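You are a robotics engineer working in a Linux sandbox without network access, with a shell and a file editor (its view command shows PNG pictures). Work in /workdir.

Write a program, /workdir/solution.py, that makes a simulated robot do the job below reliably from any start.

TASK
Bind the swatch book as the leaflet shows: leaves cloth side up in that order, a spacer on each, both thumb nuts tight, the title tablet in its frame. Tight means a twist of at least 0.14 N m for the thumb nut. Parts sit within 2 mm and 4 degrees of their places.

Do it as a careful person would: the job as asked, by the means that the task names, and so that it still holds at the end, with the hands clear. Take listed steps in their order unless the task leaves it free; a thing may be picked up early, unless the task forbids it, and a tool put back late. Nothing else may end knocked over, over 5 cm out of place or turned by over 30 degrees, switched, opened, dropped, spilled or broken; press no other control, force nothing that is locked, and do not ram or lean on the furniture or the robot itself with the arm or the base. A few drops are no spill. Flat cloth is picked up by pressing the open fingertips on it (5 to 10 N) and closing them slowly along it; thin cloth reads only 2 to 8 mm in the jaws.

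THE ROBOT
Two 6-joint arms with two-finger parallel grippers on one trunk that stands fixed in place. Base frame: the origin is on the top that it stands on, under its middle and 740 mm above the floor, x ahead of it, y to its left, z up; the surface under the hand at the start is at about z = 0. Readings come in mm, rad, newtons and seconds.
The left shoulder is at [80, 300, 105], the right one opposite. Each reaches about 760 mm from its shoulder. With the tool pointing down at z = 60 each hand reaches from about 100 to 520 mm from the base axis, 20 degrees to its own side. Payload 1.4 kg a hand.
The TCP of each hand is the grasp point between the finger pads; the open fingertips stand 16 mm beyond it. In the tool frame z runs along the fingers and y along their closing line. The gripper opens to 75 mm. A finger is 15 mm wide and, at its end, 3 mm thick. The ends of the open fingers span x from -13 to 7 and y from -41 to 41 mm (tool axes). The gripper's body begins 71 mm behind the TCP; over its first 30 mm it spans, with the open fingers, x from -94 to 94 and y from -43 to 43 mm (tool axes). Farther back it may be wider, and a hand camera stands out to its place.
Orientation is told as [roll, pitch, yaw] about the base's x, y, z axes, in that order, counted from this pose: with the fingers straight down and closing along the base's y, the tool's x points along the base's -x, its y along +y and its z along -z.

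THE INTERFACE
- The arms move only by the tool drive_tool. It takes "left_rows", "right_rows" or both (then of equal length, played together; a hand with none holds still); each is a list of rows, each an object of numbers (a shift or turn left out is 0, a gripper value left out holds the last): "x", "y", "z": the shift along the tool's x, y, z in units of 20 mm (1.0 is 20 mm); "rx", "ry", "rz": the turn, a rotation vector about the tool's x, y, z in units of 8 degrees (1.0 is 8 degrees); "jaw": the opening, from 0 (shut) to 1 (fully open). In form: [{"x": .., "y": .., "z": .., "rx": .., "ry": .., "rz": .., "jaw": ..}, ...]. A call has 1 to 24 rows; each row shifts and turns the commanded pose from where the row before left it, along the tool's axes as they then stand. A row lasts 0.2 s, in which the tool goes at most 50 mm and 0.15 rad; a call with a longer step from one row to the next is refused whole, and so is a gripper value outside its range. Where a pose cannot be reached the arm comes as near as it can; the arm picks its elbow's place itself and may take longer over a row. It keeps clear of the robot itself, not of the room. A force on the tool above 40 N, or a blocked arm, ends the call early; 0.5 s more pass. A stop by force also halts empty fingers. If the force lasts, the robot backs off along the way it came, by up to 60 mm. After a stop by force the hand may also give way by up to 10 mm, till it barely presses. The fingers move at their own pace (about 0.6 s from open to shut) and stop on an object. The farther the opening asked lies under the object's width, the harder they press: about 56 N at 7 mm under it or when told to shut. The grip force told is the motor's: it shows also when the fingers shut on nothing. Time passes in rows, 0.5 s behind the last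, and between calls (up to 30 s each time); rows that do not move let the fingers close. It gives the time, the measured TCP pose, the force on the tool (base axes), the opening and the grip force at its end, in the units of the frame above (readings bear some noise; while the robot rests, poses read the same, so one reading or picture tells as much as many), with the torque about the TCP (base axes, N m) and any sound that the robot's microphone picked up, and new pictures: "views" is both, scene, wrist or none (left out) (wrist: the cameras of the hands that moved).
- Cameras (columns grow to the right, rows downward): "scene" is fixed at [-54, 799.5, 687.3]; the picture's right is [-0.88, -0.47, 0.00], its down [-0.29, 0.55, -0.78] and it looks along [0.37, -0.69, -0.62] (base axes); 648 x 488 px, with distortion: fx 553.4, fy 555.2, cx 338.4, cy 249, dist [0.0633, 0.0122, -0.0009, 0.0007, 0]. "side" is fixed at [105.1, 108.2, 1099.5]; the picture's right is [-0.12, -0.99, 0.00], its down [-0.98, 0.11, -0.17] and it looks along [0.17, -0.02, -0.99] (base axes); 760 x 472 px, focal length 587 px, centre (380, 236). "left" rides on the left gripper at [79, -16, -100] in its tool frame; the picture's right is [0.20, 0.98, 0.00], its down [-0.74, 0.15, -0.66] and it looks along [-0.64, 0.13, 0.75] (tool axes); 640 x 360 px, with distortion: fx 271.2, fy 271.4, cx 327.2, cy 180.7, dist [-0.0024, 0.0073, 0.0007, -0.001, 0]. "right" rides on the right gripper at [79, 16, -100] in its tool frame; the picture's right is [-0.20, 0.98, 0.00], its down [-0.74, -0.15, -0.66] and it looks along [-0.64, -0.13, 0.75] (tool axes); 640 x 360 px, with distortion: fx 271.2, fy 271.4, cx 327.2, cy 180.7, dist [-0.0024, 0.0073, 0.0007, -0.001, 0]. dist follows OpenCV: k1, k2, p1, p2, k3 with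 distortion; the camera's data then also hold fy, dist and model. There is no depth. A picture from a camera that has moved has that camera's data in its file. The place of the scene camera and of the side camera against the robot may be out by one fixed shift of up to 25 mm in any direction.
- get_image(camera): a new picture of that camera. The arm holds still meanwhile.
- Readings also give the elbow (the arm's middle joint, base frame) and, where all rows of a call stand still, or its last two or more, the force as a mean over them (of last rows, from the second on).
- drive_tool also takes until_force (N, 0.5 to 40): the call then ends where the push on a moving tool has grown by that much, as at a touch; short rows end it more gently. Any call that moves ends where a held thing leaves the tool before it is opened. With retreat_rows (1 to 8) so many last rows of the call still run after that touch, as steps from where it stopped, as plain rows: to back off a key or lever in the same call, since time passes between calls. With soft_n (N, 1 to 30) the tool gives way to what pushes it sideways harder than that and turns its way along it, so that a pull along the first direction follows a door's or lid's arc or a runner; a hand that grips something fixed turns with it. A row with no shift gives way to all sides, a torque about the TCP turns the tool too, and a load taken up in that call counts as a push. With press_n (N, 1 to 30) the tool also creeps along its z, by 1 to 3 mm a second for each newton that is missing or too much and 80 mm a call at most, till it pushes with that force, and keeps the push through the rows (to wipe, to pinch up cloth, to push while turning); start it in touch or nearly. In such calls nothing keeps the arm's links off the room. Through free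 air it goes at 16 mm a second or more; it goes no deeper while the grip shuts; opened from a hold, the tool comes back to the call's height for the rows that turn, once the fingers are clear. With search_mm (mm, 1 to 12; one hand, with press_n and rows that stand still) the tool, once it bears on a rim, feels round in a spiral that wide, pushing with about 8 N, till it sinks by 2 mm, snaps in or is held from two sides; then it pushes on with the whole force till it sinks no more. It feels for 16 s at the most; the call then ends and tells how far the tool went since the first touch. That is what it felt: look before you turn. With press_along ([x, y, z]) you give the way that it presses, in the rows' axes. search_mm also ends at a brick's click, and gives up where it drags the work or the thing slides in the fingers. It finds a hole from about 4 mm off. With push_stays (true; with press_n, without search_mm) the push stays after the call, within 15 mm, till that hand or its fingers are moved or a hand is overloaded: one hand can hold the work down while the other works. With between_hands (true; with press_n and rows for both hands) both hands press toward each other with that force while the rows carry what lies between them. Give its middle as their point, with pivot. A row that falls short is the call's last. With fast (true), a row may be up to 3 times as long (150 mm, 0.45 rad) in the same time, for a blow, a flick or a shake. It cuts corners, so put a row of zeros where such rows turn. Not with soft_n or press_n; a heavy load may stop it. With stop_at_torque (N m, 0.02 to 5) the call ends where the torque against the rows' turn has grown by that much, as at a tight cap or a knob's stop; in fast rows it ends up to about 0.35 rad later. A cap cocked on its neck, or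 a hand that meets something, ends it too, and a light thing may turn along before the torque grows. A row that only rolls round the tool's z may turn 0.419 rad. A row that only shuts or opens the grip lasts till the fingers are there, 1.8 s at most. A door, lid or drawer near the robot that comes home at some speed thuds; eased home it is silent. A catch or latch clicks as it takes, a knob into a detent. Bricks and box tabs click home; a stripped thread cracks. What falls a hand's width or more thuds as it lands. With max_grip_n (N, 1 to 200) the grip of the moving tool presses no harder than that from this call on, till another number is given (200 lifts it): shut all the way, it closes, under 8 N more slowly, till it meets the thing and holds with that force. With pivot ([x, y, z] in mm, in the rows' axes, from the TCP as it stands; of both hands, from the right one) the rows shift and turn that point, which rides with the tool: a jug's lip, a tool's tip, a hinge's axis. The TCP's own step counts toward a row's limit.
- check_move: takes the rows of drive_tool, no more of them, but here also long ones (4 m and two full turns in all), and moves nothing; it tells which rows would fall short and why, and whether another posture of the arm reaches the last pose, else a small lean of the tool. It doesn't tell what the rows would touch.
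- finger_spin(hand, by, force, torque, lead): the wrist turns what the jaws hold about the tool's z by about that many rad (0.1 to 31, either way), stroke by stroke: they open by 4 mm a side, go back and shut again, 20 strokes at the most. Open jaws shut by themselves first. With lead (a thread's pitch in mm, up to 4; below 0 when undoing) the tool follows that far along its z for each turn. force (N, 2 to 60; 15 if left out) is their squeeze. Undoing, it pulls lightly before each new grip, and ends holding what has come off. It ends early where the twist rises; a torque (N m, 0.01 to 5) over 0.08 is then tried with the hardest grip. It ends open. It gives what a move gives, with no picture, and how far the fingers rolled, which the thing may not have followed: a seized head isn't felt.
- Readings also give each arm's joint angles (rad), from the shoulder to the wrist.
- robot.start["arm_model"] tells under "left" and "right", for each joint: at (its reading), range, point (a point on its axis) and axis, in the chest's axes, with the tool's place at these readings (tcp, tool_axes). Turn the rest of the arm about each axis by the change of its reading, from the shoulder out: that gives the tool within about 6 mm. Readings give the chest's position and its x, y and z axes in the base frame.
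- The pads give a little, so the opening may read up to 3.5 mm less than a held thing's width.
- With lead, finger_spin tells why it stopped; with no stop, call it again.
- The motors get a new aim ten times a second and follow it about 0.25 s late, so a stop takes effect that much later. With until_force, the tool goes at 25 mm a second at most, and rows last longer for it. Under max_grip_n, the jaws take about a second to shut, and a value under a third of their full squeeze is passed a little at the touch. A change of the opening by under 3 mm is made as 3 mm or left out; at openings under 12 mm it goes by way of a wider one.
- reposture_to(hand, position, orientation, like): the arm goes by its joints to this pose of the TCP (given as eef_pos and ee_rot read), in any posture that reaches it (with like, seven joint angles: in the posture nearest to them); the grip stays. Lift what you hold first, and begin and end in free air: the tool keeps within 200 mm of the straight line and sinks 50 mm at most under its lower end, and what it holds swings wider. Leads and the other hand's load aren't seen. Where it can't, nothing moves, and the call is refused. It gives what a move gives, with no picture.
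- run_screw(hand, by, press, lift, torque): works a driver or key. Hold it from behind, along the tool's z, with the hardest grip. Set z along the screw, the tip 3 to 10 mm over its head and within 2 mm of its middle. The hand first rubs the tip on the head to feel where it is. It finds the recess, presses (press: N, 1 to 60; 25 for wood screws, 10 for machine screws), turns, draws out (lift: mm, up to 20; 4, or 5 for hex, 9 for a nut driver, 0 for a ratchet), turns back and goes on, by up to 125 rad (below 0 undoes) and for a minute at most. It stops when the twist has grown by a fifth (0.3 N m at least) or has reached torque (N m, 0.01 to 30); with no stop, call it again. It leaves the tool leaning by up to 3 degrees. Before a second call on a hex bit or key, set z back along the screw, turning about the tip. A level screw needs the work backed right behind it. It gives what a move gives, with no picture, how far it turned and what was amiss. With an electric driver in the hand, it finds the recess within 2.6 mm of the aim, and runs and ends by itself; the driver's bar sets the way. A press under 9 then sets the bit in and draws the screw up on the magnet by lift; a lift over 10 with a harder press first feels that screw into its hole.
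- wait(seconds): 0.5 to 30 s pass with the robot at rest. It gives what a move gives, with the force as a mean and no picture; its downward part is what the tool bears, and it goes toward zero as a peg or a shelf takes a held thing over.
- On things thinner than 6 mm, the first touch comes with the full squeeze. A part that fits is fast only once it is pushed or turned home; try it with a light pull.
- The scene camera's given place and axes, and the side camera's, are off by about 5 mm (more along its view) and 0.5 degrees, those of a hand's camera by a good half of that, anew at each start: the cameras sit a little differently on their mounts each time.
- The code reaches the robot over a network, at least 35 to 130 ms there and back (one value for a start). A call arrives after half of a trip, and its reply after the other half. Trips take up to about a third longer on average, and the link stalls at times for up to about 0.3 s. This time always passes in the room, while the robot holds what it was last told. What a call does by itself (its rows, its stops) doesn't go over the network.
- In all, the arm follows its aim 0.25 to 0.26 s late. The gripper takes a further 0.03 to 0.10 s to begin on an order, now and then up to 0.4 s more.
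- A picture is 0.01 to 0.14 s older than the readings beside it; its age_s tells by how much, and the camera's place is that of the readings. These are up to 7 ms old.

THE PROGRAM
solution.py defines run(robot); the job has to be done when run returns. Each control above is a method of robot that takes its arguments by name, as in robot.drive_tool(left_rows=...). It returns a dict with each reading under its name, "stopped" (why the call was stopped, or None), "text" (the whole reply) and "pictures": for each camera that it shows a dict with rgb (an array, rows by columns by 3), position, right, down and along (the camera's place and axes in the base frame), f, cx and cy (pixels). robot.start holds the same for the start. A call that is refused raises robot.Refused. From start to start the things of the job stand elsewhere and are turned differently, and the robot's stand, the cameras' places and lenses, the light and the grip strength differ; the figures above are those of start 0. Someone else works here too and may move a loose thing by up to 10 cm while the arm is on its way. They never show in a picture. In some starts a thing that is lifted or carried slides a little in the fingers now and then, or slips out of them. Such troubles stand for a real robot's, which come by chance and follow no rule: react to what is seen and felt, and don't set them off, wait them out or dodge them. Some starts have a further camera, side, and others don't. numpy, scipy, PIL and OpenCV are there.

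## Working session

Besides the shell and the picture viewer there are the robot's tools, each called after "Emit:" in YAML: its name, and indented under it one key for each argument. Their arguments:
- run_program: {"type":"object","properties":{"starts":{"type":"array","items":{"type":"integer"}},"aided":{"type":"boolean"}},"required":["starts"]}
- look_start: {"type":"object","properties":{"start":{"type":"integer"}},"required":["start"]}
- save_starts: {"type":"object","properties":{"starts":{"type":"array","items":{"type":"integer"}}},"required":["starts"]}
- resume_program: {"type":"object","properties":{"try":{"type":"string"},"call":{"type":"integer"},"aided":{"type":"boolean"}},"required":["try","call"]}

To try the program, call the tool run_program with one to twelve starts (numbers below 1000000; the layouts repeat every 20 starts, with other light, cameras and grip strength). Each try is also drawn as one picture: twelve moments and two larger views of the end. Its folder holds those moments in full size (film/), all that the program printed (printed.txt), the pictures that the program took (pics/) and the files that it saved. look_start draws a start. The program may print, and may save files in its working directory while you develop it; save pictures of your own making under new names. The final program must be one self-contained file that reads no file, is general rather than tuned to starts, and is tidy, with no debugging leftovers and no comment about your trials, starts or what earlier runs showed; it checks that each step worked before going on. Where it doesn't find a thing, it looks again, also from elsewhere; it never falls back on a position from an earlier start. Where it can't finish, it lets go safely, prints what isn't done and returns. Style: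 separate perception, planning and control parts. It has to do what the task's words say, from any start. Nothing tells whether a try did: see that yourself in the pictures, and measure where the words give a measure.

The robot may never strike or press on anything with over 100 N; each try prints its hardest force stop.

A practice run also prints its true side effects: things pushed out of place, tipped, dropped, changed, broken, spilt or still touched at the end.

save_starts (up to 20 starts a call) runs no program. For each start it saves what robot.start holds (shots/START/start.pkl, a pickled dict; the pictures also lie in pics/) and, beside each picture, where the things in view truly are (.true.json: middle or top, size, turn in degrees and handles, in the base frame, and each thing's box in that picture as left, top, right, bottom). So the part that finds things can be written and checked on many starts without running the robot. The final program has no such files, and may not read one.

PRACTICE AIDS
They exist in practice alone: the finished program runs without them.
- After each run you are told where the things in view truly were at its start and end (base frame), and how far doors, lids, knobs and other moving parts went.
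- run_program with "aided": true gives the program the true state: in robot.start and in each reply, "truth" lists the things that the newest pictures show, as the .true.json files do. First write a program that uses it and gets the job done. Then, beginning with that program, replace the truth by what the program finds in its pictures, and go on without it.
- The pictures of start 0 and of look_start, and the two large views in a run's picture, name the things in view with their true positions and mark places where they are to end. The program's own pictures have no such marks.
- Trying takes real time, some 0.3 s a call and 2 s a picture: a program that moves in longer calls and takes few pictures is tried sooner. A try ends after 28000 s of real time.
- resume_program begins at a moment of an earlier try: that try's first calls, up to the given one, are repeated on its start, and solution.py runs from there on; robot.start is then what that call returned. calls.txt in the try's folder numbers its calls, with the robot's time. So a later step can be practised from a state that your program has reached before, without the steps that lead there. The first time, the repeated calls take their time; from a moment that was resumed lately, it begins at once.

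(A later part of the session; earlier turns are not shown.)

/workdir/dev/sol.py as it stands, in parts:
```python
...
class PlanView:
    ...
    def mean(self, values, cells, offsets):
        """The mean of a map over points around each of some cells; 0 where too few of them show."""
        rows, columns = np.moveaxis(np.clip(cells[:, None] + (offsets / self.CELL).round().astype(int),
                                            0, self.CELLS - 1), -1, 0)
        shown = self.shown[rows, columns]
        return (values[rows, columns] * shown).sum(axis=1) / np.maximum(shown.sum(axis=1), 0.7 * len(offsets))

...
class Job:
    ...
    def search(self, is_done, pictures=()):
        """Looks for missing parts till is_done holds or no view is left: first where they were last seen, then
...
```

```bash
cd /workdir && sed -n 450,480p runs/042_start207/log.txt | cut -c1-200; echo ...; sed -n 518,562p runs/042_start207/log.txt | cut -c1-200; cat dev/x6.py
```

```text
726 == pick left nut t 996.8 [218.2  -1.1   6.    0.    0.    0. ] tool [218.2  -1.1  26.5 180.    0.  180. ]
  look 731 l [219.  -2.  66.] innov [-0.8  0.  -0.8 -0.1 -0.1 -0.3] n669 0.86 t0.3 F [-0.4, 0.5, 0.7]
      measure nut 0.95 [218.4  -0.3   6.    0.    0.    0. ] d [0.2 0.8 0.  0.  0.  0. ] ERR [ 0.2 -0.1  0. ] yaw 1.7/-135.0 tilt 0.0/0
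  look 733 l [219.  -1.  43.] innov [ 0.1  0.1  0.1 -0.2  0.2 -0. ] n583 0.83 t0.2 F [-0.4, -0.1, 0.4]
      measure nut 0.90 [218.7  -0.4   6.    0.    0.    0. ] d [ 0.3 -0.1  0.   0.   0.   0. ] ERR [ 0.5 -0.2  0. ] yaw 1.7/-135.0 tilt 0.0/0
      jaws 735 20.5 32.5
  look 737 l [218.   2.  42.] innov [ 0.7  0.2  0.  -0.1  0.1  0.1] n470 0.93 t0.2 F [1.1, -1.0, -0.9]
      load 0.94 [216.9   2.6  22.6   0.6   0.4   0.1] dgrip [ 0.2 -0.1  0.2  0.   0.   0. ] slide 0.3 ERR [ 0.7 -0.3  0.6] yaw 1.7/-135.0 tilt 0.7/1
737 == screw left nut t 1012.6 [325.8  67.9  42.3   0.    0.  -42.8] 
  look 740 l [324.  66.  92.] innov [-0.9 -1.  -0.1  0.1 -0.5  0.1] n987 0.76 t1.4 F [-5.4, 3.2, -4.2]
      load 0.97 [323.2  66.5  71.8   0.7  -0.6 -42.5] dgrip [-0.1  0.  -0.1  0.   0.  -0. ] slide 0.1 ERR [-0.1 -1.3 -1.2] yaw -40.8/-178.0 tilt 1.0/0
  look 743 l [325.  68.  72.] innov [-0.2  0.3 -0.   0.1  0.   0. ] n1030 0.74 t1.4 F [2.5, -1.2, 0.3]
      load 0.18 [324.4  68.6  51.8  -0.    0.2 -43.2] dgrip [-0.  0. -0.  0.  0.  0.] slide 0.0 ERR [ 0.2 -1.2 -1.2] yaw -41.5/-178.0 tilt 0.2/1
      home_in 747 tries 4 [ 0.15  0.23 -0.66  0.16  0.2  -0.04]
  look 749 l [328.  66.  66.] innov [-0.3  0.4 -0.3 -0.1  0.1  0. ] n1075 0.73 t1.5 F [3.7, -3.0, 2.8]
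      load 0.22 [326.7  67.2  46.3  -0.2   0.7 -42.7] dgrip [-0.  0. -0.  0. -0.  0.] slide 0.0 ERR [-0.4 -1.5 -1.7] yaw -41.1/-170.0 tilt 0.7/0
      PRESS 749 nut (-4.5, 0) [ 1.1  0.1 -3.6 -0.2  0.7  0.1] tool xy [-1.5 -0. ] [[331.0, 74.0, 55.0]]
      home_in 754 tries 4 [-0.94  0.55 -0.5  -0.1   0.12  0.09]
  look 756 l [328.  66.  66.] innov [-0.2  0.2  0.1 -0.  -0.  -0. ] n1016 0.77 t1.4 F [2.1, -1.9, 2.2]
      load 0.06 [325.1  68.9  50.    0.   -0.2 -42.8] dgrip [-0.  0. -0. -0. -0. -0.] slide 0.0 ERR [-2.1  0.2  2. ] yaw -41.2/-172.0 tilt 0.2/0
      PRESS 756 nut (0, 0) [-1.2  0.3  0.   0.  -0.2  0. ] tool xy [ 1.2 -0.1] [[331.0, 74.0, 55.0]]
      home_in 761 tries 4 [-0.4   0.25  0.78 -0.06 -0.22  0.01]
  look 763 l [330.  64.  67.] innov [ 0.2  0.3 -0.1  0.  -0.   0. ] n1057 0.80 t1.5 F [3.3, -1.1, 4.9]
      load 0.36 [327.8  66.6  51.1   0.1  -0.6 -42.8] dgrip [ 0.  0. -0. -0.  0. -0.] slide 0.0 ERR [-1.4  1.   1.1] yaw -41.1/-172.0 tilt 0.6/1
      PRESS 763 nut (-0.9, 0) [ 2.3  0.4  1.1  0.1 -0.6  0.1] tool xy [-2.2  0.3] [[333.0, 71.0, 57.0]]
      home_in 768 tries 4 [-1.43  1.06 -1.18  0.5   0.22 -0.06]
  look 770 l [327.  66.  66.] innov [-0.   0.2 -0.2  0.   0.  -0.1] n1059 0.81 t0.7 F [1.8, -2.7, 4.7]
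      load 0.13 [324.2  69.1  50.1   0.3   0.4 -42.9] dgrip [ 0.  0. -0.  0. -0.  0.] slide 0.0 ERR [-2.   1.3  2.1] yaw -41.2/-178.0 tilt 0.4/0
      PRESS 770 nut (0, -0.8) [-2.  -0.2  0.1  0.3  0.4 -0. ] tool xy [ 1.8 -0.3] [[330.0, 73.0, 55.0]]
      home_in 775 tries 4 [-0.77  0.99  0.5  -0.18  0.11 -0.3 ]
  look 777 l [327.  66.  66.] innov [-0.1  0.2  0.   0.1  0.  -0.1] n1051 0.79 t1.5 F [4.0, -4.6, 4.7]
...
838 == pick left nut t 1143.0 [216.6  -1.    6.    0.    0.    0. ] tool [216.6  -1.   26.5 180.    0.  180. ]
  look 843 l [215.  -0.  69.] innov [-1.2  1.  -0.5 -0.  -0.1 -0.3] n642 0.85 t0.3 F [0.6, -1.6, 1.3]
      measure nut 0.95 [216.7  -0.1   6.    0.    0.    0. ] d [0.1 0.9 0.  0.  0.  0. ] ERR [-0.5  1.   0. ] yaw 1.7/93.0 tilt 0.0/0
  look 845 l [216.  -0.  41.] innov [-0.5  0.4  0.1 -0.   0.1 -0.1] n550 0.89 t0.2 F [0.1, -0.8, 0.3]
      measure nut 0.89 [217.   -0.2   6.    0.    0.    0. ] d [ 0.3 -0.1  0.   0.   0.   0. ] ERR [-0.2  0.9  0. ] yaw 1.7/93.0 tilt 0.0/0
      jaws 847 21.1 32.1
  look 849 l [216.   1.  41.] innov [ 0.2  0.1  0.1 -0.2  0.1  0.1] n459 0.87 t0.2 F [-0.2, -0.2, -1.1]
      load 0.94 [216.4   0.8  21.2   0.3   0.4   0.1] dgrip [ 0.3 -0.1  0.2  0.   0.  -0. ] slide 0.4 ERR [-0.7  0.9  0.2] yaw 1.8/93.0 tilt 0.5/1
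849 == screw left nut t 1158.9 [325.8  67.9  42.3   0.    0.  -43.2] 
  look 852 l [324.  68.  94.] innov [-1.6 -0.2 -0.8  0.2 -0.5  0.2] n1055 0.77 t1.5 F [4.2, -4.4, 0.8]
      load 0.94 [324.3  67.9  74.1   0.4  -0.7 -43. ] dgrip [ 0. -0.  0. -0.  0. -0.] slide 0.0 ERR [-0.  -0.8 -1.9] yaw -41.4/50.0 tilt 0.8/0
  look 855 l [326.  68.  73.] innov [-0.2  0.1 -0.2 -0.   0.  -0.1] n1066 0.77 t1.6 F [0.3, -0.6, 0.3]
      load 0.58 [326.8  68.1  53.5   0.   -0.2 -43.4] dgrip [-0. -0. -0.  0. -0. -0.] slide 0.6 ERR [-0.4 -0.6 -2.5] yaw -41.7/49.0 tilt 0.2/1
      home_in 859 tries 4 [ 0.51  0.03 -0.56  0.13  0.14 -0.05]
  look 861 l [329.  66.  67.] innov [ 0.3  0.9 -0.   0.  -0.1  0.1] n1109 0.73 t1.7 F [3.3, -1.5, 4.0]
      load 0.48 [329.3  65.4  47.7   0.1   0.  -43.1] dgrip [ 0. -0. -0.  0.  0. -0.] slide 0.0 ERR [-0.8 -0.2 -2.3] yaw -41.5/50.0 tilt 0.1/1
      PRESS 861 nut (-4.5, 0) [ 4.2  0.6 -2.3  0.1  0.   0. ] tool xy [-4.4  0.2] [[334.0, 71.0, 57.0]]
      home_in 866 tries 4 [ 0.15  0.   -0.41 -0.06  0.1  -0.  ]
  look 868 l [326.  68.  68.] innov [-0.5  0.4 -0.3  0.   0.1  0. ] n1027 0.66 t1.7 F [5.1, -4.0, 4.1]
      load 0.45 [325.1  68.3  50.9  -0.1  -0.2 -43.2] dgrip [ 0.  0. -0. -0. -0. -0.] slide 0.0 ERR [-2.1  0.6 -0.1] yaw -41.5/68.0 tilt 0.2/1
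      PRESS 868 nut (0, 0) [-0.8 -0.2  0.9 -0.1 -0.2  0. ] tool xy [0.6 0. ] [[331.0, 73.0, 58.0], [332.0, 121.0, 53.0]]
      home_in 873 tries 4 [ 0.02 -0.16  0.51 -0.03  0.02 -0.01]
  look 875 l [328.  66.  68.] innov [-0.4  0.1 -0.9 -0.1  0.3  0.1] n1007 0.73 t1.9 F [3.2, -3.6, 6.0]
      load 0.57 [326.4  67.   50.6  -0.5   0.1 -42.8] dgrip [ 0.  0. -0. -0.  0.  0.] slide 1.4 ERR [-2.7  1.4 -1.4] yaw -41.2/68.0 tilt 0.5/2
      PRESS 875 nut (-0.9, 0) [ 1.1 -0.2  0.6 -0.5  0.1  0.4] tool xy [-1.4  0.1] [[333.0, 71.0, 59.0], [332.0, 121.0, 53.0]]
      home_in 880 tries 4 [-0.16 -0.16 -0.92 -0.02  0.07  0.15]
  look 882 l [326.  66.  68.] innov [-0.1  0.2 -0.6 -0.   0.1  0.2] n1002 0.76 t1.7 F [2.2, -2.3, 4.1]
      load 0.42 [324.9  67.6  50.1  -0.2   0.1 -42.8] dgrip [-0.  0. -0. -0.  0. -0.] slide 0.0 ERR [-3.2  0.8 -1.9] yaw -41.1/63.0 tilt 0.2/5
      PRESS 882 nut (0, -0.8) [-0.4 -0.8  0.1 -0.2  0.1  0.4] tool xy [ 0.  -0.9] [[332.0, 72.0, 59.0], [331.0, 121.0, 51.0]]
      home_in 887 tries 4 [ 0.24 -0.56  0.07 -0.31  0.1  -0.07]
  look 889 l [326.  67.  68.] innov [-0.3 -0.2 -0.4 -0.   0.1  0.1] n982 0.82 t0.8 F [4.8, -3.5, 4.9]
      load 0.37 [324.7  68.   50.2  -0.4  -0.3 -43.2] dgrip [ 0. -0. -0.  0.  0. -0.] slide 0.0 ERR [-2.5  1.3 -1.8] yaw -41.5/62.0 tilt 0.5/5
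      PRESS 889 nut (0.9, 0) [-0.9 -0.7  0.2 -0.4 -0.3  0. ] tool xy [ 0.6 -0.3] [[331.0, 72.0, 59.0], [331.0, 121.0, 51.0]]
      home_in 894 tries 4 [ 0.21  0.3  -0.26  0.21  0.03 -0.04]
  DOUBT 0.56
  look 896 l [323.  69.  67.] innov [-4.3  0.6 -0.4  0.1 -0.1  0. ] n968 0.74 t1.9 F [4.4, -3.5, 3.2]
      load 0.40 [322.   69.6  49.8   0.4   0.1 -43.2] dgrip [ 0. -0. -0.  0.  0.  0.] slide 0.0 ERR [-8.3  2.7 -1.2] yaw -41.5/64.0 tilt 0.4/2
      PRESS 896 nut (0, 0.8) [-4.  -1.4 -0.2  0.4  0.1 -0. ] tool xy [ 4.  -1.7] [[334.0, 72.0, 58.0], [335.0, 120.0, 52.0]]
      home_in 901 tries 4 [ 0.61  0.49 -0.04 -0.23  0.37  0.13]
  FOLLOW 903 True [ 6.18 -4.47  0.    0.    0.   -0.24]
Trying again: the board has been moved.
904 == put_down left nut t 1256.1 [ 225.    -4.2    6.1   -0.5    0.1 -135. ] 
  FOLLOW 908 False [0. 0. 0. 0. 0. 0.]
  look 908 l [224.  -6.  65.] innov [ 0.1  0.  -0.2  0.1  0.  -0.1] n352 0.08 t16.4 F [-0.3, -2.7, 10.6]
      load 0.00 [ 224.3   -5.5   48.2    0.8   -0.6 -134.9] dgrip [ 0.  0. -0.  0.  0. -0.] slide 0.0 ERR [-3.6  5.9  0.2] yaw -133.0/-28.0 tilt 1.0/0
import re,glob,sys,numpy as np
num=lambda s:np.array([float(x) for x in re.findall(r'-?\d+\.?\d*',s)])
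for f in sorted(sum([glob.glob(f'/workdir/runs/{a}_*/log.txt') for a in sys.argv[1:]],[])):
    for l in open(f):
        if '== screw' in l: print('\n'+f[14:-8],end=' ')
        m=re.search(r'load .*ERR (\[.*?\]).*tilt \S+/(\d+)',l)
        if m: e,t=num(m[1]),m[2]
        m=re.search(r'home_in.*(\[.*?\])',l)
        if m: h=num(m[1])[2]
        m=re.search(r'PRESS (\d+) nut (\(.*?\)) (\[.*?\]) tool xy (\[.*?\]) (.*)',l)
        if m: print('|',m[1],'h%.1f'%h,'z%.1f'%num(m[3])[2],'xy%.1f,%.1f'%tuple(num(m[4])),'Z%d'%(num(m[5])[2] if len(m[5])>3 else 0),'T'+t,end=' ')
```

```bash
cd /workdir && cat > dev/y2.py <<'EOF'
import re,glob,sys,numpy as np
np.set_printoptions(precision=1,suppress=True,linewidth=200)
num=lambda s:np.array([float(x) for x in re.findall(r'-?\d+\.?\d*',s)])
R=[]
for f in sorted(sum([glob.glob(f'/workdir/runs/{a}_*/log.txt') for a in sys.argv[1:]],[])):
    if '033_start108' in f: continue
    which=0
    for l in open(f):
        if 'A thumb' in l: which+=1
        if '== screw' in l: k=0;goal=num(l[l.index('['):]);dg=np.zeros(3)
        m=re.search(r'load (\S+) .*dgrip (\[.*?\]).*ERR (\[.*?\]).*tilt \S+/(\d+)',l)
        if m: e,t=num(m[3]),int(m[4]);sup=float(m[1])
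        m=re.search(r'home_in.*(\[.*?\])',l)
        if m: h=num(m[1]);e0=e
        m=re.search(r'PRESS (\d+) nut (\(.*?\)) (\[.*?\]) tool xy (\[.*?\]) (.*)',l)
        if m:
            a=np.arctan2(goal[1]-300,goal[0]-80);X=-np.array([np.cos(a),np.sin(a)]);Y=np.array([-np.sin(a),np.cos(a)])
            pre=num(m[2])+[h[:2]@X,h[:2]@Y];Z=num(m[5])[2] if len(m[5])>3 else 0
            R.append((k,which,*pre,*num(m[4]),num(m[3])[2],Z,t,e0[:2]@X,e0[:2]@Y,h[2],int(m[1]),int(f[23:-8])));k+=1
R=np.array(R)
G=R[R[:,0]==0];print('gauge drift',(G[:,4:6]-G[:,2:4]).mean(0),(G[:,4:6]-G[:,2:4]).std(0),'pre sd',G[:,2:4].std(0))
for w in (0,1):
    g=G[G[:,1]==w];print('nut',w,'gauge z',g[:,6].mean().round(2),g[:,6].std().round(2),'err',g[:,9:11].mean(0),g[:,9:11].std(0))
P=R[(R[:,0]>0)&(R[:,0]<4)]
print('k which pre_x pre_y post_x post_y z Z T errx erry hz call start')
for r in P[np.argsort(P[:,2])]: print(' '.join('%5.1f'%v for v in r[:12]),int(r[12]),int(r[13]),'' if r[7]==55 or (r[7]==56 and r[8]<3) else '  <-- tilt' if r[8]>3 else '  <-- top')
EOF
python dev/y2.py 033 042
```

```text
gauge drift [-0.3  0.1] [0.8 0.5] pre sd [0.5 0.4]
nut 0 gauge z -0.69 0.59 err [ 0.1 -0.2] [0.6 0.4]
nut 1 gauge z -1.68 0.95 err [-0.4 -0.5] [0.7 0.4]
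k which pre_x pre_y post_x post_y z Z T errx erry hz call start
  2.0   1.0  -2.1   0.9  -1.9   0.7   0.4  57.0   2.0   0.8  -0.7   1.8 703 210   <-- top
  2.0   0.0  -1.4  -0.6   0.2  -0.2  -0.8  56.0   5.0   1.0  -0.4   0.6 580 119   <-- tilt
  2.0   1.0  -1.3   0.1  -1.5   0.1   0.6  57.0   5.0   0.2  -0.2  -1.8 757 119   <-- tilt
  2.0   1.0  -1.0  -0.1  -1.4   0.1   0.6  59.0   2.0   1.9  -1.0   0.5 875 207   <-- top
  1.0   0.0  -1.0   0.1  -0.7   0.4  -0.2  57.0   4.0  -1.0  -0.2   0.6 580 218   <-- tilt
  2.0   1.0  -1.0   0.4  -2.0   0.6   0.8  57.0   5.0  -0.9  -0.7   0.6 732 217   <-- tilt
  2.0   0.0  -0.8   0.5  -1.9   0.4   0.6  57.0   7.0   1.2  -0.2   0.1 581 203   <-- tilt
  1.0   1.0  -0.6   0.0  -1.1  -0.5  -1.0  56.0   5.0  -0.9  -0.6   0.5 710 113   <-- tilt
  1.0   1.0  -0.6  -0.1   0.3  -1.0  -0.2  56.0   6.0   0.5  -0.4   0.1 750 119   <-- tilt
  1.0   1.0  -0.5   0.1  -0.3   0.0  -1.4  55.0   0.0  -1.4  -0.1  -0.4 693 202 
  2.0   1.0  -0.5   0.0  -2.6  -0.6   0.5  57.0   0.0   1.4  -0.3   0.5 777 112   <-- top
  1.0   0.0  -0.5   0.1  -2.2  -0.6   0.1  57.0   0.0   0.3  -0.7   0.6 573 119   <-- top
  1.0   0.0  -0.4   0.1  -1.0  -0.2  -1.0  56.0   6.0   0.9  -0.3  -2.2 641 101   <-- tilt
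  2.0   1.0  -0.4  -0.1  -2.2   0.3   1.1  57.0   1.0   1.7  -1.3   0.8 763 207   <-- top
  1.0   0.0  -0.4   0.4   0.2  -0.2  -1.5  55.0   0.0  -0.6  -0.2   0.1 556 217 
  2.0   0.0  -0.4   0.7  -1.6   0.5  -0.1  57.0   6.0  -0.1  -0.5   0.1 587 218   <-- tilt
  2.0   1.0  -0.4  -0.0  -2.2   0.1  -0.0  57.0   6.0   0.8   0.0  -0.2 680 106   <-- tilt
  1.0   1.0  -0.3  -0.3   0.0  -0.6  -1.6  55.0   0.0   0.3  -0.7   1.1 732 231 
  3.0   1.0  -0.3  -0.9  -0.6  -1.3  -0.8  55.0   0.0  -0.0  -0.7   0.5 764 119 
  1.0   0.0  -0.3  -0.1  -0.3   0.2  -1.7  55.0   0.0  -0.4   0.0   0.4 518 210 
  1.0   1.0  -0.2  -0.1  -0.7  -0.7  -0.7  56.0   5.0  -0.9  -0.6   0.5 738 38   <-- tilt
  1.0   1.0  -0.2   0.1   0.5  -0.7  -1.2  55.0   0.0   1.2  -0.6   0.4 807 210 
  1.0   0.0  -0.2  -0.1   0.4  -0.3  -1.4  55.0   0.0   0.1  -0.7   0.5 554 214 
  1.0   0.0  -0.2   0.2  -0.2  -0.2  -1.3  55.0   0.0  -1.6   0.0   0.5 533 205 
  1.0   1.0  -0.2   0.1  -0.2  -0.4  -1.3  55.0   0.0  -1.0  -0.6  -0.3 678 116 
  1.0   1.0  -0.1   0.1   0.6   0.0   0.9  58.0   1.0   0.4  -0.7  -0.4 868 207   <-- top
  1.0   0.0  -0.1   0.0  -0.5  -0.6  -1.5  55.0   0.0   0.5  -0.1   0.3 544 228 
  1.0   1.0  -0.1  -0.6  -1.0  -0.7  -0.9  56.0   6.0   0.3  -0.3  -1.8 720 214   <-- tilt
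  1.0   1.0  -0.1   0.3  -0.1  -0.4  -1.1  56.0   1.0   0.1  -0.8  -0.1 765 209 
  3.0   0.0  -0.1  -0.4  -0.3  -0.4  -0.7  55.0   0.0   0.1  -0.7  -0.8 588 203 
  1.0   0.0  -0.0  -0.4  -0.1  -0.2  -1.3  55.0   0.0   0.2  -0.2  -0.1 531 116 
  3.0   1.0   0.0  -1.0   0.0  -0.9   0.1  59.0   5.0   2.9  -0.8  -0.9 882 207   <-- tilt
  1.0   1.0   0.0  -0.3   0.3  -0.3  -0.9  57.0   7.0  -0.4  -0.3  -0.8 718 111   <-- tilt
  1.0   1.0   0.0  -0.3  -1.7   0.2  -0.0  57.0   1.0  -0.4  -0.6   1.8 673 106   <-- top
  1.0   1.0   0.0   0.4   0.1  -0.1  -0.8  56.0   1.0   0.5  -0.9  -0.3 837 217 
  3.0   1.0   0.1  -0.8   0.4  -0.4  -0.2  56.0   6.0   1.5  -0.5   0.3 710 210   <-- tilt
  1.0   1.0   0.1   0.2  -0.1  -0.7  -1.4  55.0   0.0   0.8  -0.1   0.5 727 200 
  1.0   0.0   0.1  -0.5  -0.3  -0.6  -1.3  55.0   0.0  -0.1  -0.1   0.1 525 231 
  1.0   1.0   0.1  -0.1  -0.2  -0.8  -1.0  56.0   1.0  -1.1  -0.1  -0.2 819 218 
  1.0   1.0   0.2   0.0  -0.0  -0.4  -1.0  55.0   0.0  -0.7  -0.4  -1.8 687 34 
  1.0   1.0   0.2   0.3  -0.4  -0.1  -1.2  55.0   0.0  -1.1  -0.3   1.1 685 104 
  1.0   0.0   0.2  -0.2  -1.3   0.5  -1.4  55.0   0.0  -0.0   0.1   1.1 513 202 
  1.0   1.0   0.3   0.2  -0.9   0.3  -1.2  55.0   0.0   0.3   0.3   0.3 644 115 
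  1.0   1.0   0.3  -0.2  -0.6  -0.5  -1.2  56.0   1.0  -1.3  -0.4  -0.0 677 205 
  1.0   0.0   0.3  -0.1  -0.6  -0.4  -1.2  56.0   1.0   0.7  -0.0  -0.2 537 113 
  1.0   0.0   0.3   0.4  -0.5   0.1  -1.3  55.0   0.0  -1.1  -0.2  -0.8 544 111 
  1.0   0.0   0.3   0.4  -1.1   0.5   0.2  57.0   1.0   1.1  -0.7   1.4 574 203   <-- top
  1.0   0.0   0.3   0.4   0.4  -0.4  -1.3  55.0   0.0  -0.7  -0.3   1.1 536 106 
  3.0   1.0   0.4  -1.0   0.1  -0.5   0.1  56.0   1.0  -0.7  -0.3  -1.2 739 217 
  3.0   1.0   0.4   0.2   1.3  -0.3  -1.2  55.0   0.0   1.4  -0.5   0.2 784 112 
  1.0   0.0   0.4   0.5  -0.6  -0.6  -1.4  55.0   0.0  -0.7   0.1  -0.5 568 38 
  1.0   1.0   0.4   0.4  -0.3  -0.2  -1.5  55.0   0.0  -2.1  -0.5  -0.5 799 101 
  1.0   1.0   0.5   0.2  -1.0   0.4   0.1  57.0   1.0  -0.4  -0.3  -0.3 696 210   <-- top
  1.0   1.0   0.5   0.2  -0.6  -0.3  -0.9  56.0   0.0   0.4  -0.1  -0.1 703 228 
  1.0   1.0   0.7  -0.2  -0.3  -0.1  -1.4  55.0   0.0   0.2  -1.1  -0.2 786 203 
  1.0   1.0   0.7  -0.4  -0.2  -0.0   0.0  56.0   5.0  -2.1  -1.0   0.3 725 217   <-- tilt
  1.0   0.0   0.8  -0.4   0.6  -0.0  -1.4  55.0   0.0  -0.2  -0.6  -0.2 565 209 
  1.0   0.0   0.8  -0.4   0.2  -0.4  -1.3  55.0   0.0   0.6   0.4  -0.9 523 200 
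  1.0   0.0   0.8   0.4  -0.1   0.3  -1.5  55.0   0.0  -0.4  -0.6   0.0 590 112 
  1.0   0.0   0.8   0.1  -0.2   0.2  -1.5  55.0   0.0  -0.2  -0.4  -0.1 537 34 
  3.0   1.0   0.9  -0.8   0.3  -0.6  -1.7  55.0   0.0   1.1  -0.4  -0.3 687 106 
  3.0   0.0   0.9  -1.0   1.0  -0.9   0.2  57.0   5.0  -0.6  -0.0  -0.7 594 218   <-- tilt
  1.0   1.0   0.9   0.3   1.5  -0.1  -0.6  55.0   0.0   0.1  -0.8  -2.5 770 112 
  1.0   0.0   1.0   0.0  -0.1   0.0  -1.4  55.0   0.0  -0.3  -0.2   0.1 515 115 
  1.0   0.0   1.0  -0.3   0.1   0.2  -1.5  55.0   0.0  -0.9  -0.7   0.5 548 207 
  1.0   1.0   1.1  -0.2   1.2  -0.1   0.0  55.0   0.0  -0.7  -1.4  -0.5 756 207 
  1.0   0.0   1.1  -0.3  -0.6   0.1  -1.6  55.0   0.0  -0.2   0.0   0.7 524 104 
  3.0   1.0   1.8  -1.0   1.8  -0.3   0.1  55.0   0.0   1.7  -0.2  -1.2 770 207 
```

```bash
cd /workdir && ls && wc -l src/*.py && cat src/7_handling.py
```

```text
build.py
dev
pics
runs
shots
solution.py
src
src_ctx10
src_ctx4
src_ctx6
src_ctx7
src_ctx8
src_ctx9
start0
tab.py
v
   111 src/0_geometry.py
   204 src/1_shapes.py
   322 src/2_edges.py
   182 src/3a_scene.py
   258 src/3b_finder.py
   112 src/4_kinematics.py
   281 src/5_planner.py
   202 src/6_arm.py
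   298 src/7_handling.py
   138 src/8_job.py
  2108 total


# ======================================================================================================
# Control: handling the parts
# ======================================================================================================

GRIP_FORCE, SPIN_FORCE = 35, 22
TIGHT = 0.19  # N m beyond the twist of a nut that runs free
WRIST_SWING = 1.97
NUT_PUSH, SHEET_PUSH = 6.0, 9.0  # how far below the posts' top the arm aims
LIFT = 5.0  # how far above it the arm has to aim to come clear again
HOVER = 5.2  # the tablet is let go this high over the frame's floor
# Offsets along the tool's x and y at which a part is tried over the posts
AIMS = ((0, 0), (-0.9, 0), (0, -0.8), (0.9, 0), (0, 0.8), (-1.9, 0), (1.9, 0), (-1.4, -0.8), (-1.4, 0.8), (0, -1.6))

# Slacks
PLAY = ((0.7, 0.7, 0.3), (0.1, 0.1, 0.4))
ON_POSTS = ((0.5, 0.5, 1.5), (1.0, 1.0, 0.7))
IN_FRAME = ((1.5, 1.5, 1.5), (4.0, 2.0, 2.0))


class Handling:
    """Steps that move parts. Each checks its outcome and raises Trouble where that is wrong."""

    def __init__(self, scene, planner, arms):
        self.scene, self.planner, self.arms = scene, planner, arms

    def rise(self, arm):
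        target = arm.lifted(arm.pose, TRAVEL_HEIGHT)
        if not arm.reaches(target, -0.1):
            arm.swing(arm.raised(arm.joints, TRAVEL_HEIGHT), 0)
        elif target[2, 3] > arm.pose[2, 3] + 3:
            arm.move(target)

    def park(self, arm):
        side = np.sign(arm.foot[1])
        rest = tool_pose((arm.foot[0] + 200, arm.foot[1] + side * 60, 150), side * 0.3)
        if length(arm.pose[:3, 3] - rest[:3, 3]) > 40:
            self.rise(arm)
            arm.swing(arm.joints_for(rest), TRAVEL_HEIGHT)

    def travel(self, arm, target):
        """Goes over all that stands on the board to above a pose, the other arm out of the way."""
        for other in self.arms:
            if other is not arm:
                self.park(other)
        self.rise(arm)
        over = arm.lifted(target, TRAVEL_HEIGHT)
        goal = arm.raised(arm.joints_for(over if arm.reaches(over, -0.15) else target), TRAVEL_HEIGHT)
        for _ in range(2):
            if not arm.swing(goal, TRAVEL_HEIGHT):
                break
            if arm.miss(arm.calibration.tool(goal)) < 25:
                return
        raise Trouble(f"the {arm.side} arm did not get to {target[:3, 3].round()}")

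    def go_to_view(self, arm, tool):
        self.travel(arm, tool)
        if arm.opening < FULL_OPENING - 4:
            arm.set_jaws(FULL_OPENING)

    def view(self, arm, tool):
        self.go_to_view(arm, tool)
        return self.scene.look(arm)

    def confirm(self, arm, part, slack=NEAR):
        """Looks at a part and measures it; it has to be about where it was thought to be."""
        expected, picture = part.position, self.scene.look(arm)
        seen = self.scene.measure([picture], part, slack)
        if not seen and part.kind != "nut":
            seen = self.scene.measure([picture], part, ASKEW)
        if not seen or length(part.position - expected) > 4:
            raise Lost(part, "is not where it was")
        part.found, part.gone = True, False
        return picture

    def check_load(self, arm):
        picture, load = self.scene.look(arm), arm.load
        if load.slide > SLID if load.kind == "nut" else load.support <= SEEN:
            raise Trouble(f"the {load.name} has slid in the fingers")
        return picture

    def pick(self, arm, part, grip):
        def over(height):
            return shifted(part.pose @ inverse(grip), UP * height)

        self.travel(arm, over(40))
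        arm.set_jaws(part.width + JAW_ROOM)
        arm.move(over(40))
        self.confirm(arm, part)
        arm.settle(over(14), 1.5)
        self.confirm(arm, part)
        arm.settle(over(14), 1.5)
        arm.move(over(0), 8)
        arm.settle(over(0), 0.6, 2)
        arm.set_jaws(0, GRIP_FORCE)
        if not part.width - 4 < arm.opening < part.width + 2:
            arm.set_jaws(part.width + JAW_ROOM)
            raise Lost(part, "was not between the jaws")
        arm.hold(part)
        arm.shift(UP * 20, 10)
        self.check_load(arm)

    def let_go(self, arm, place):
        """Opens the jaws over the place where the load comes to lie, and withdraws."""
        part = arm.forget_load()
        part.pose = place
        arm.set_jaws(part.width + JAW_ROOM)
        arm.shift(UP * 40)
        return part

    def put_down(self, arm, spot):
        def over(height):
            return arm.holding(self.planner.release_place(arm.load, spot, arm.grip), height)

        self.travel(arm, over(20))
        arm.move(over(20))
        self.scene.look(arm)
        arm.move(over(5), 10)
        arm.settle(over(0.5), 1.0, 2)
        if arm.miss(over(0.5)) > 10:
            raise Trouble(f"the {arm.load.name} did not get down to its spot")
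        part = self.let_go(arm, spot)
        if tilt(spot) > 2 * DEG or part.kind == "nut":  # it may tip or roll
            part.lose()
        else:
            self.confirm(arm, part)

    def approach(self, arm, place):
        """Brings the load to just over a place, and gives a picture from there."""
        self.travel(arm, arm.holding(place))
        self.check_load(arm)
        arm.move(arm.holding(place, 9))
        arm.settle(arm.holding(place, 4), 1.2, 2)
        return self.check_load(arm)

    def posts_top(self, goal):
        return shifted(goal, UP * (self.scene.back_cover.position[2] + POST_TOP - goal[2, 3]))

    def press(self, arm, top, aside, depth):
        """Aims the load from just over the posts' top and makes for a depth below it, which takes the soft arm a few
        newtons at most. Gives the pose that the load gets to, counted from the top."""
        arm.home_in(arm.holding(top, 2.5) @ flat(*aside))
        arm.shift(-UP * (arm.load.position[2] - top[2, 3] + depth), 2.5)
        self.check_load(arm)
        return inverse(top) @ arm.load.pose

    def insert(self, arm, top, depth, is_on):
        """Presses the load over the posts, and tries again a little aside till is_on holds for its pose."""
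        for aside in AIMS:
            if is_on(self.press(arm, top, aside, depth)):
                return
            arm.shift(UP * (depth + LIFT), 5)
        raise Trouble(f"the {arm.load.name} did not go on")

    def thread(self, arm, goal):
        """Slips the held part over the posts, down to its goal."""
        part, base, top = arm.load, self.scene.back_cover, self.posts_top(goal)
        self.approach(arm, top)
        self.insert(arm, top, SHEET_PUSH, lambda place: carry(place, [(x, 0, 0) for x in POSTS])[:, 2].max() < -3)
        arm.move(arm.holding(self.planner.release_place(part, goal, arm.grip), 0.5), 8)
        self.let_go(arm, goal)
        picture = self.confirm(arm, part, ON_POSTS)
        if part.position[2] - goal[2, 3] > 1.8:
            raise Trouble(f"the {part.name} hangs on the posts")
        part.pose = flat(*part.position[:2], goal[2, 3], heading(part.pose))
        self.scene.measure([picture], base, base.slack)

    def gauge(self, arm, top):
        """Feels how far the held nut is from the camera, by setting its rim on the post's top."""
        excess = self.press(arm, top, (-4.5, 0), NUT_PUSH)[2, 3]
        sight = (carry(arm.grip, arm.load.middle) - arm.mount[:3, 3]) * (1, 0, 1)
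        arm.grip = shifted(arm.grip, sight * excess / sight[2])
        arm.shift(UP * (NUT_PUSH + LIFT), 5)
        if abs(excess) > 4:
            raise Trouble("the nut did not meet its post")

    def screw(self, arm, goal):
        """Sets the held nut on its post and turns it tight."""
        top = self.posts_top(goal)
        before = self.approach(arm, top)
        self.gauge(arm, top)
        self.insert(arm, top, NUT_PUSH, lambda place: place[2, 3] < -0.6)
        if self.scene.look(arm).resemblance(before, carry(arm.load.pose, UP * 12)) < 0.9:
            raise Trouble("the nut has tipped in the fingers")
        nut = arm.forget_load()
        nut.pose, nut.fitted = goal, True
        try:
            arm.stroke(1.0)  # only far enough to catch the thread, as the grip may be off centre
            self.regrip(arm, nut)
            self.tighten(arm, nut)
        finally:
            arm.set_jaws(nut.width + JAW_ROOM)
            arm.shift(UP * 40)

    def tighten(self, arm, nut):
        """Runs down the nut that the jaws hold, stroke by stroke, and then pulls it tight."""
        idle, turned = [], 0.0
        for _ in range(24):
            start = arm.joints[5]
            ran_free = arm.stroke(1.07 * (start + WRIST_SWING))
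            turned += start - arm.joints[5]
            if ran_free and len(idle) < 5:
                idle.append(arm.twist())
            if ran_free or arm.joints[5] < -0.7:
                self.regrip(arm, nut)
            if not ran_free and idle and turned > 5.5 * np.pi:
                twist = self.pull_tight(arm, np.median(idle))
                if twist >= TIGHT:
                    print(f"A thumb nut is tight at {twist:.2f} N m.")
                    return
        raise Trouble("a nut does not get tight")

    def regrip(self, arm, nut):
        """Lets go of a nut on its post, turns the wrist back above it and takes it again."""
        arm.set_jaws(nut.width + JAW_ROOM)
        arm.shift(UP * 25)
        arm.roll(1.07 * (arm.joints[5] - WRIST_SWING))
        self.scene.look(arm)
        tool = tool_at_tips(nut.position + UP * 5.5, tool_yaw(arm.pose), 0)
        arm.settle(shifted(tool, UP * 22), 3.0, 2)
        arm.move(tool, 8)
        arm.settle(tool, 0.9, 3)
        arm.set_jaws(0, SPIN_FORCE)
        if arm.opening < nut.width - 4:
            nut.fitted = False
            raise Lost(nut, "has come off its post")

    def pull_tight(self, arm, idle):
        """Turns on in small steps with the hardest grip; gives the twist that it reaches beyond the idle one."""
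        arm.set_jaws(0)
        start, twist = arm.joints[5], 0.0
        while twist < TIGHT and arm.joints[5] > max(start - 1.2, -WRIST_SWING):
            if not arm.roll(np.clip(TIGHT - twist, 0.04, 0.12), 0.06):
                break
            twist = arm.twist() - idle
        return twist

    def grope(self, arm, nut, cover):
        """Feels along the cover for a nut that has fallen on its brass, where it hardly shows, and takes it off."""
        for place, tool in self.planner.grips_along(arm, cover):
            self.travel(arm, tool)
            arm.set_jaws(cover.width + JAW_ROOM)
            self.scene.look(arm)
            arm.settle(shifted(tool, UP * 12), 1.5)
            arm.settle(tool)
            arm.set_jaws(8, GRIP_FORCE)  # a post is thinner
            if 11 < arm.opening < nut.width + 2:
                self.scene.enter(nut, place)
                arm.hold(nut)
                return self.clear(arm)
            arm.set_jaws(cover.width + JAW_ROOM)

    def seat(self, arm, goal, cover):
        """Lets the held tablet sink into its frame from just above the rim, and nudges it in if it catches there."""
        offset = inverse(cover.pose) @ goal
        self.scene.measure([self.approach(arm, shifted(goal, UP * (FRAME_RIM - FRAME_FLOOR)))], cover, PLAY)
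        arm.home_in(arm.holding(cover.pose @ offset, HOVER))
        self.scene.measure([self.check_load(arm)], cover, PLAY)
        goal = cover.pose @ offset
        arm.home_in(arm.holding(goal, HOVER), (0.35, 0.35, 1.3))
        tablet = self.let_go(arm, goal)
        for _ in range(4):
            if self.is_seated(tablet, goal):
                return
            self.nudge(goal, np.pi / 2, TABLET[0])
            self.nudge(goal, 0, TABLET[1])
        if not self.is_seated(tablet, goal):
            raise Lost(tablet, "is not seated in its frame")

    def is_seated(self, tablet, goal):
        """Looks from several sides whether the tablet lies in its frame or on the rim."""
        tablet.found = False  # so that it doesn't mislead the cameras
        pictures = [self.view(*view) for view in self.planner.views_of(tablet.centre, 100)]
        tablet.pose, tablet.found = goal, True
        if not self.scene.measure(pictures, tablet, IN_FRAME) or length((tablet.position - goal[:3, 3])[:2]) > 4:
            raise Lost(tablet, "is not at its frame")
        return lies_at(tablet, goal)

    def nudge(self, goal, yaw, width):
        """Straddles the tablet with the fingertips just over its seated top, and narrows the jaws gently. That pushes
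        an edge off the rim, and passes over a tablet that has dropped in."""
        arm, tool = self.planner.straddle(goal, yaw)
        self.travel(arm, tool)
        arm.set_jaws(width + JAW_ROOM)
        for height in (30, 8):
            arm.settle(shifted(tool, UP * height), 1.0, 3)
            self.scene.look(arm)
        arm.home_in(tool, (3.0, 0.4, 0.7))
        arm.set_jaws(width - 3, 6)
        arm.set_jaws(width + JAW_ROOM)
        arm.shift(UP * 30)

    def clear(self, arm):
        """Lifts the hand, and lays what it still holds on a free spot."""
        self.rise(arm)
        if arm.load:
            self.put_down(arm, self.planner.refuge(arm))
```

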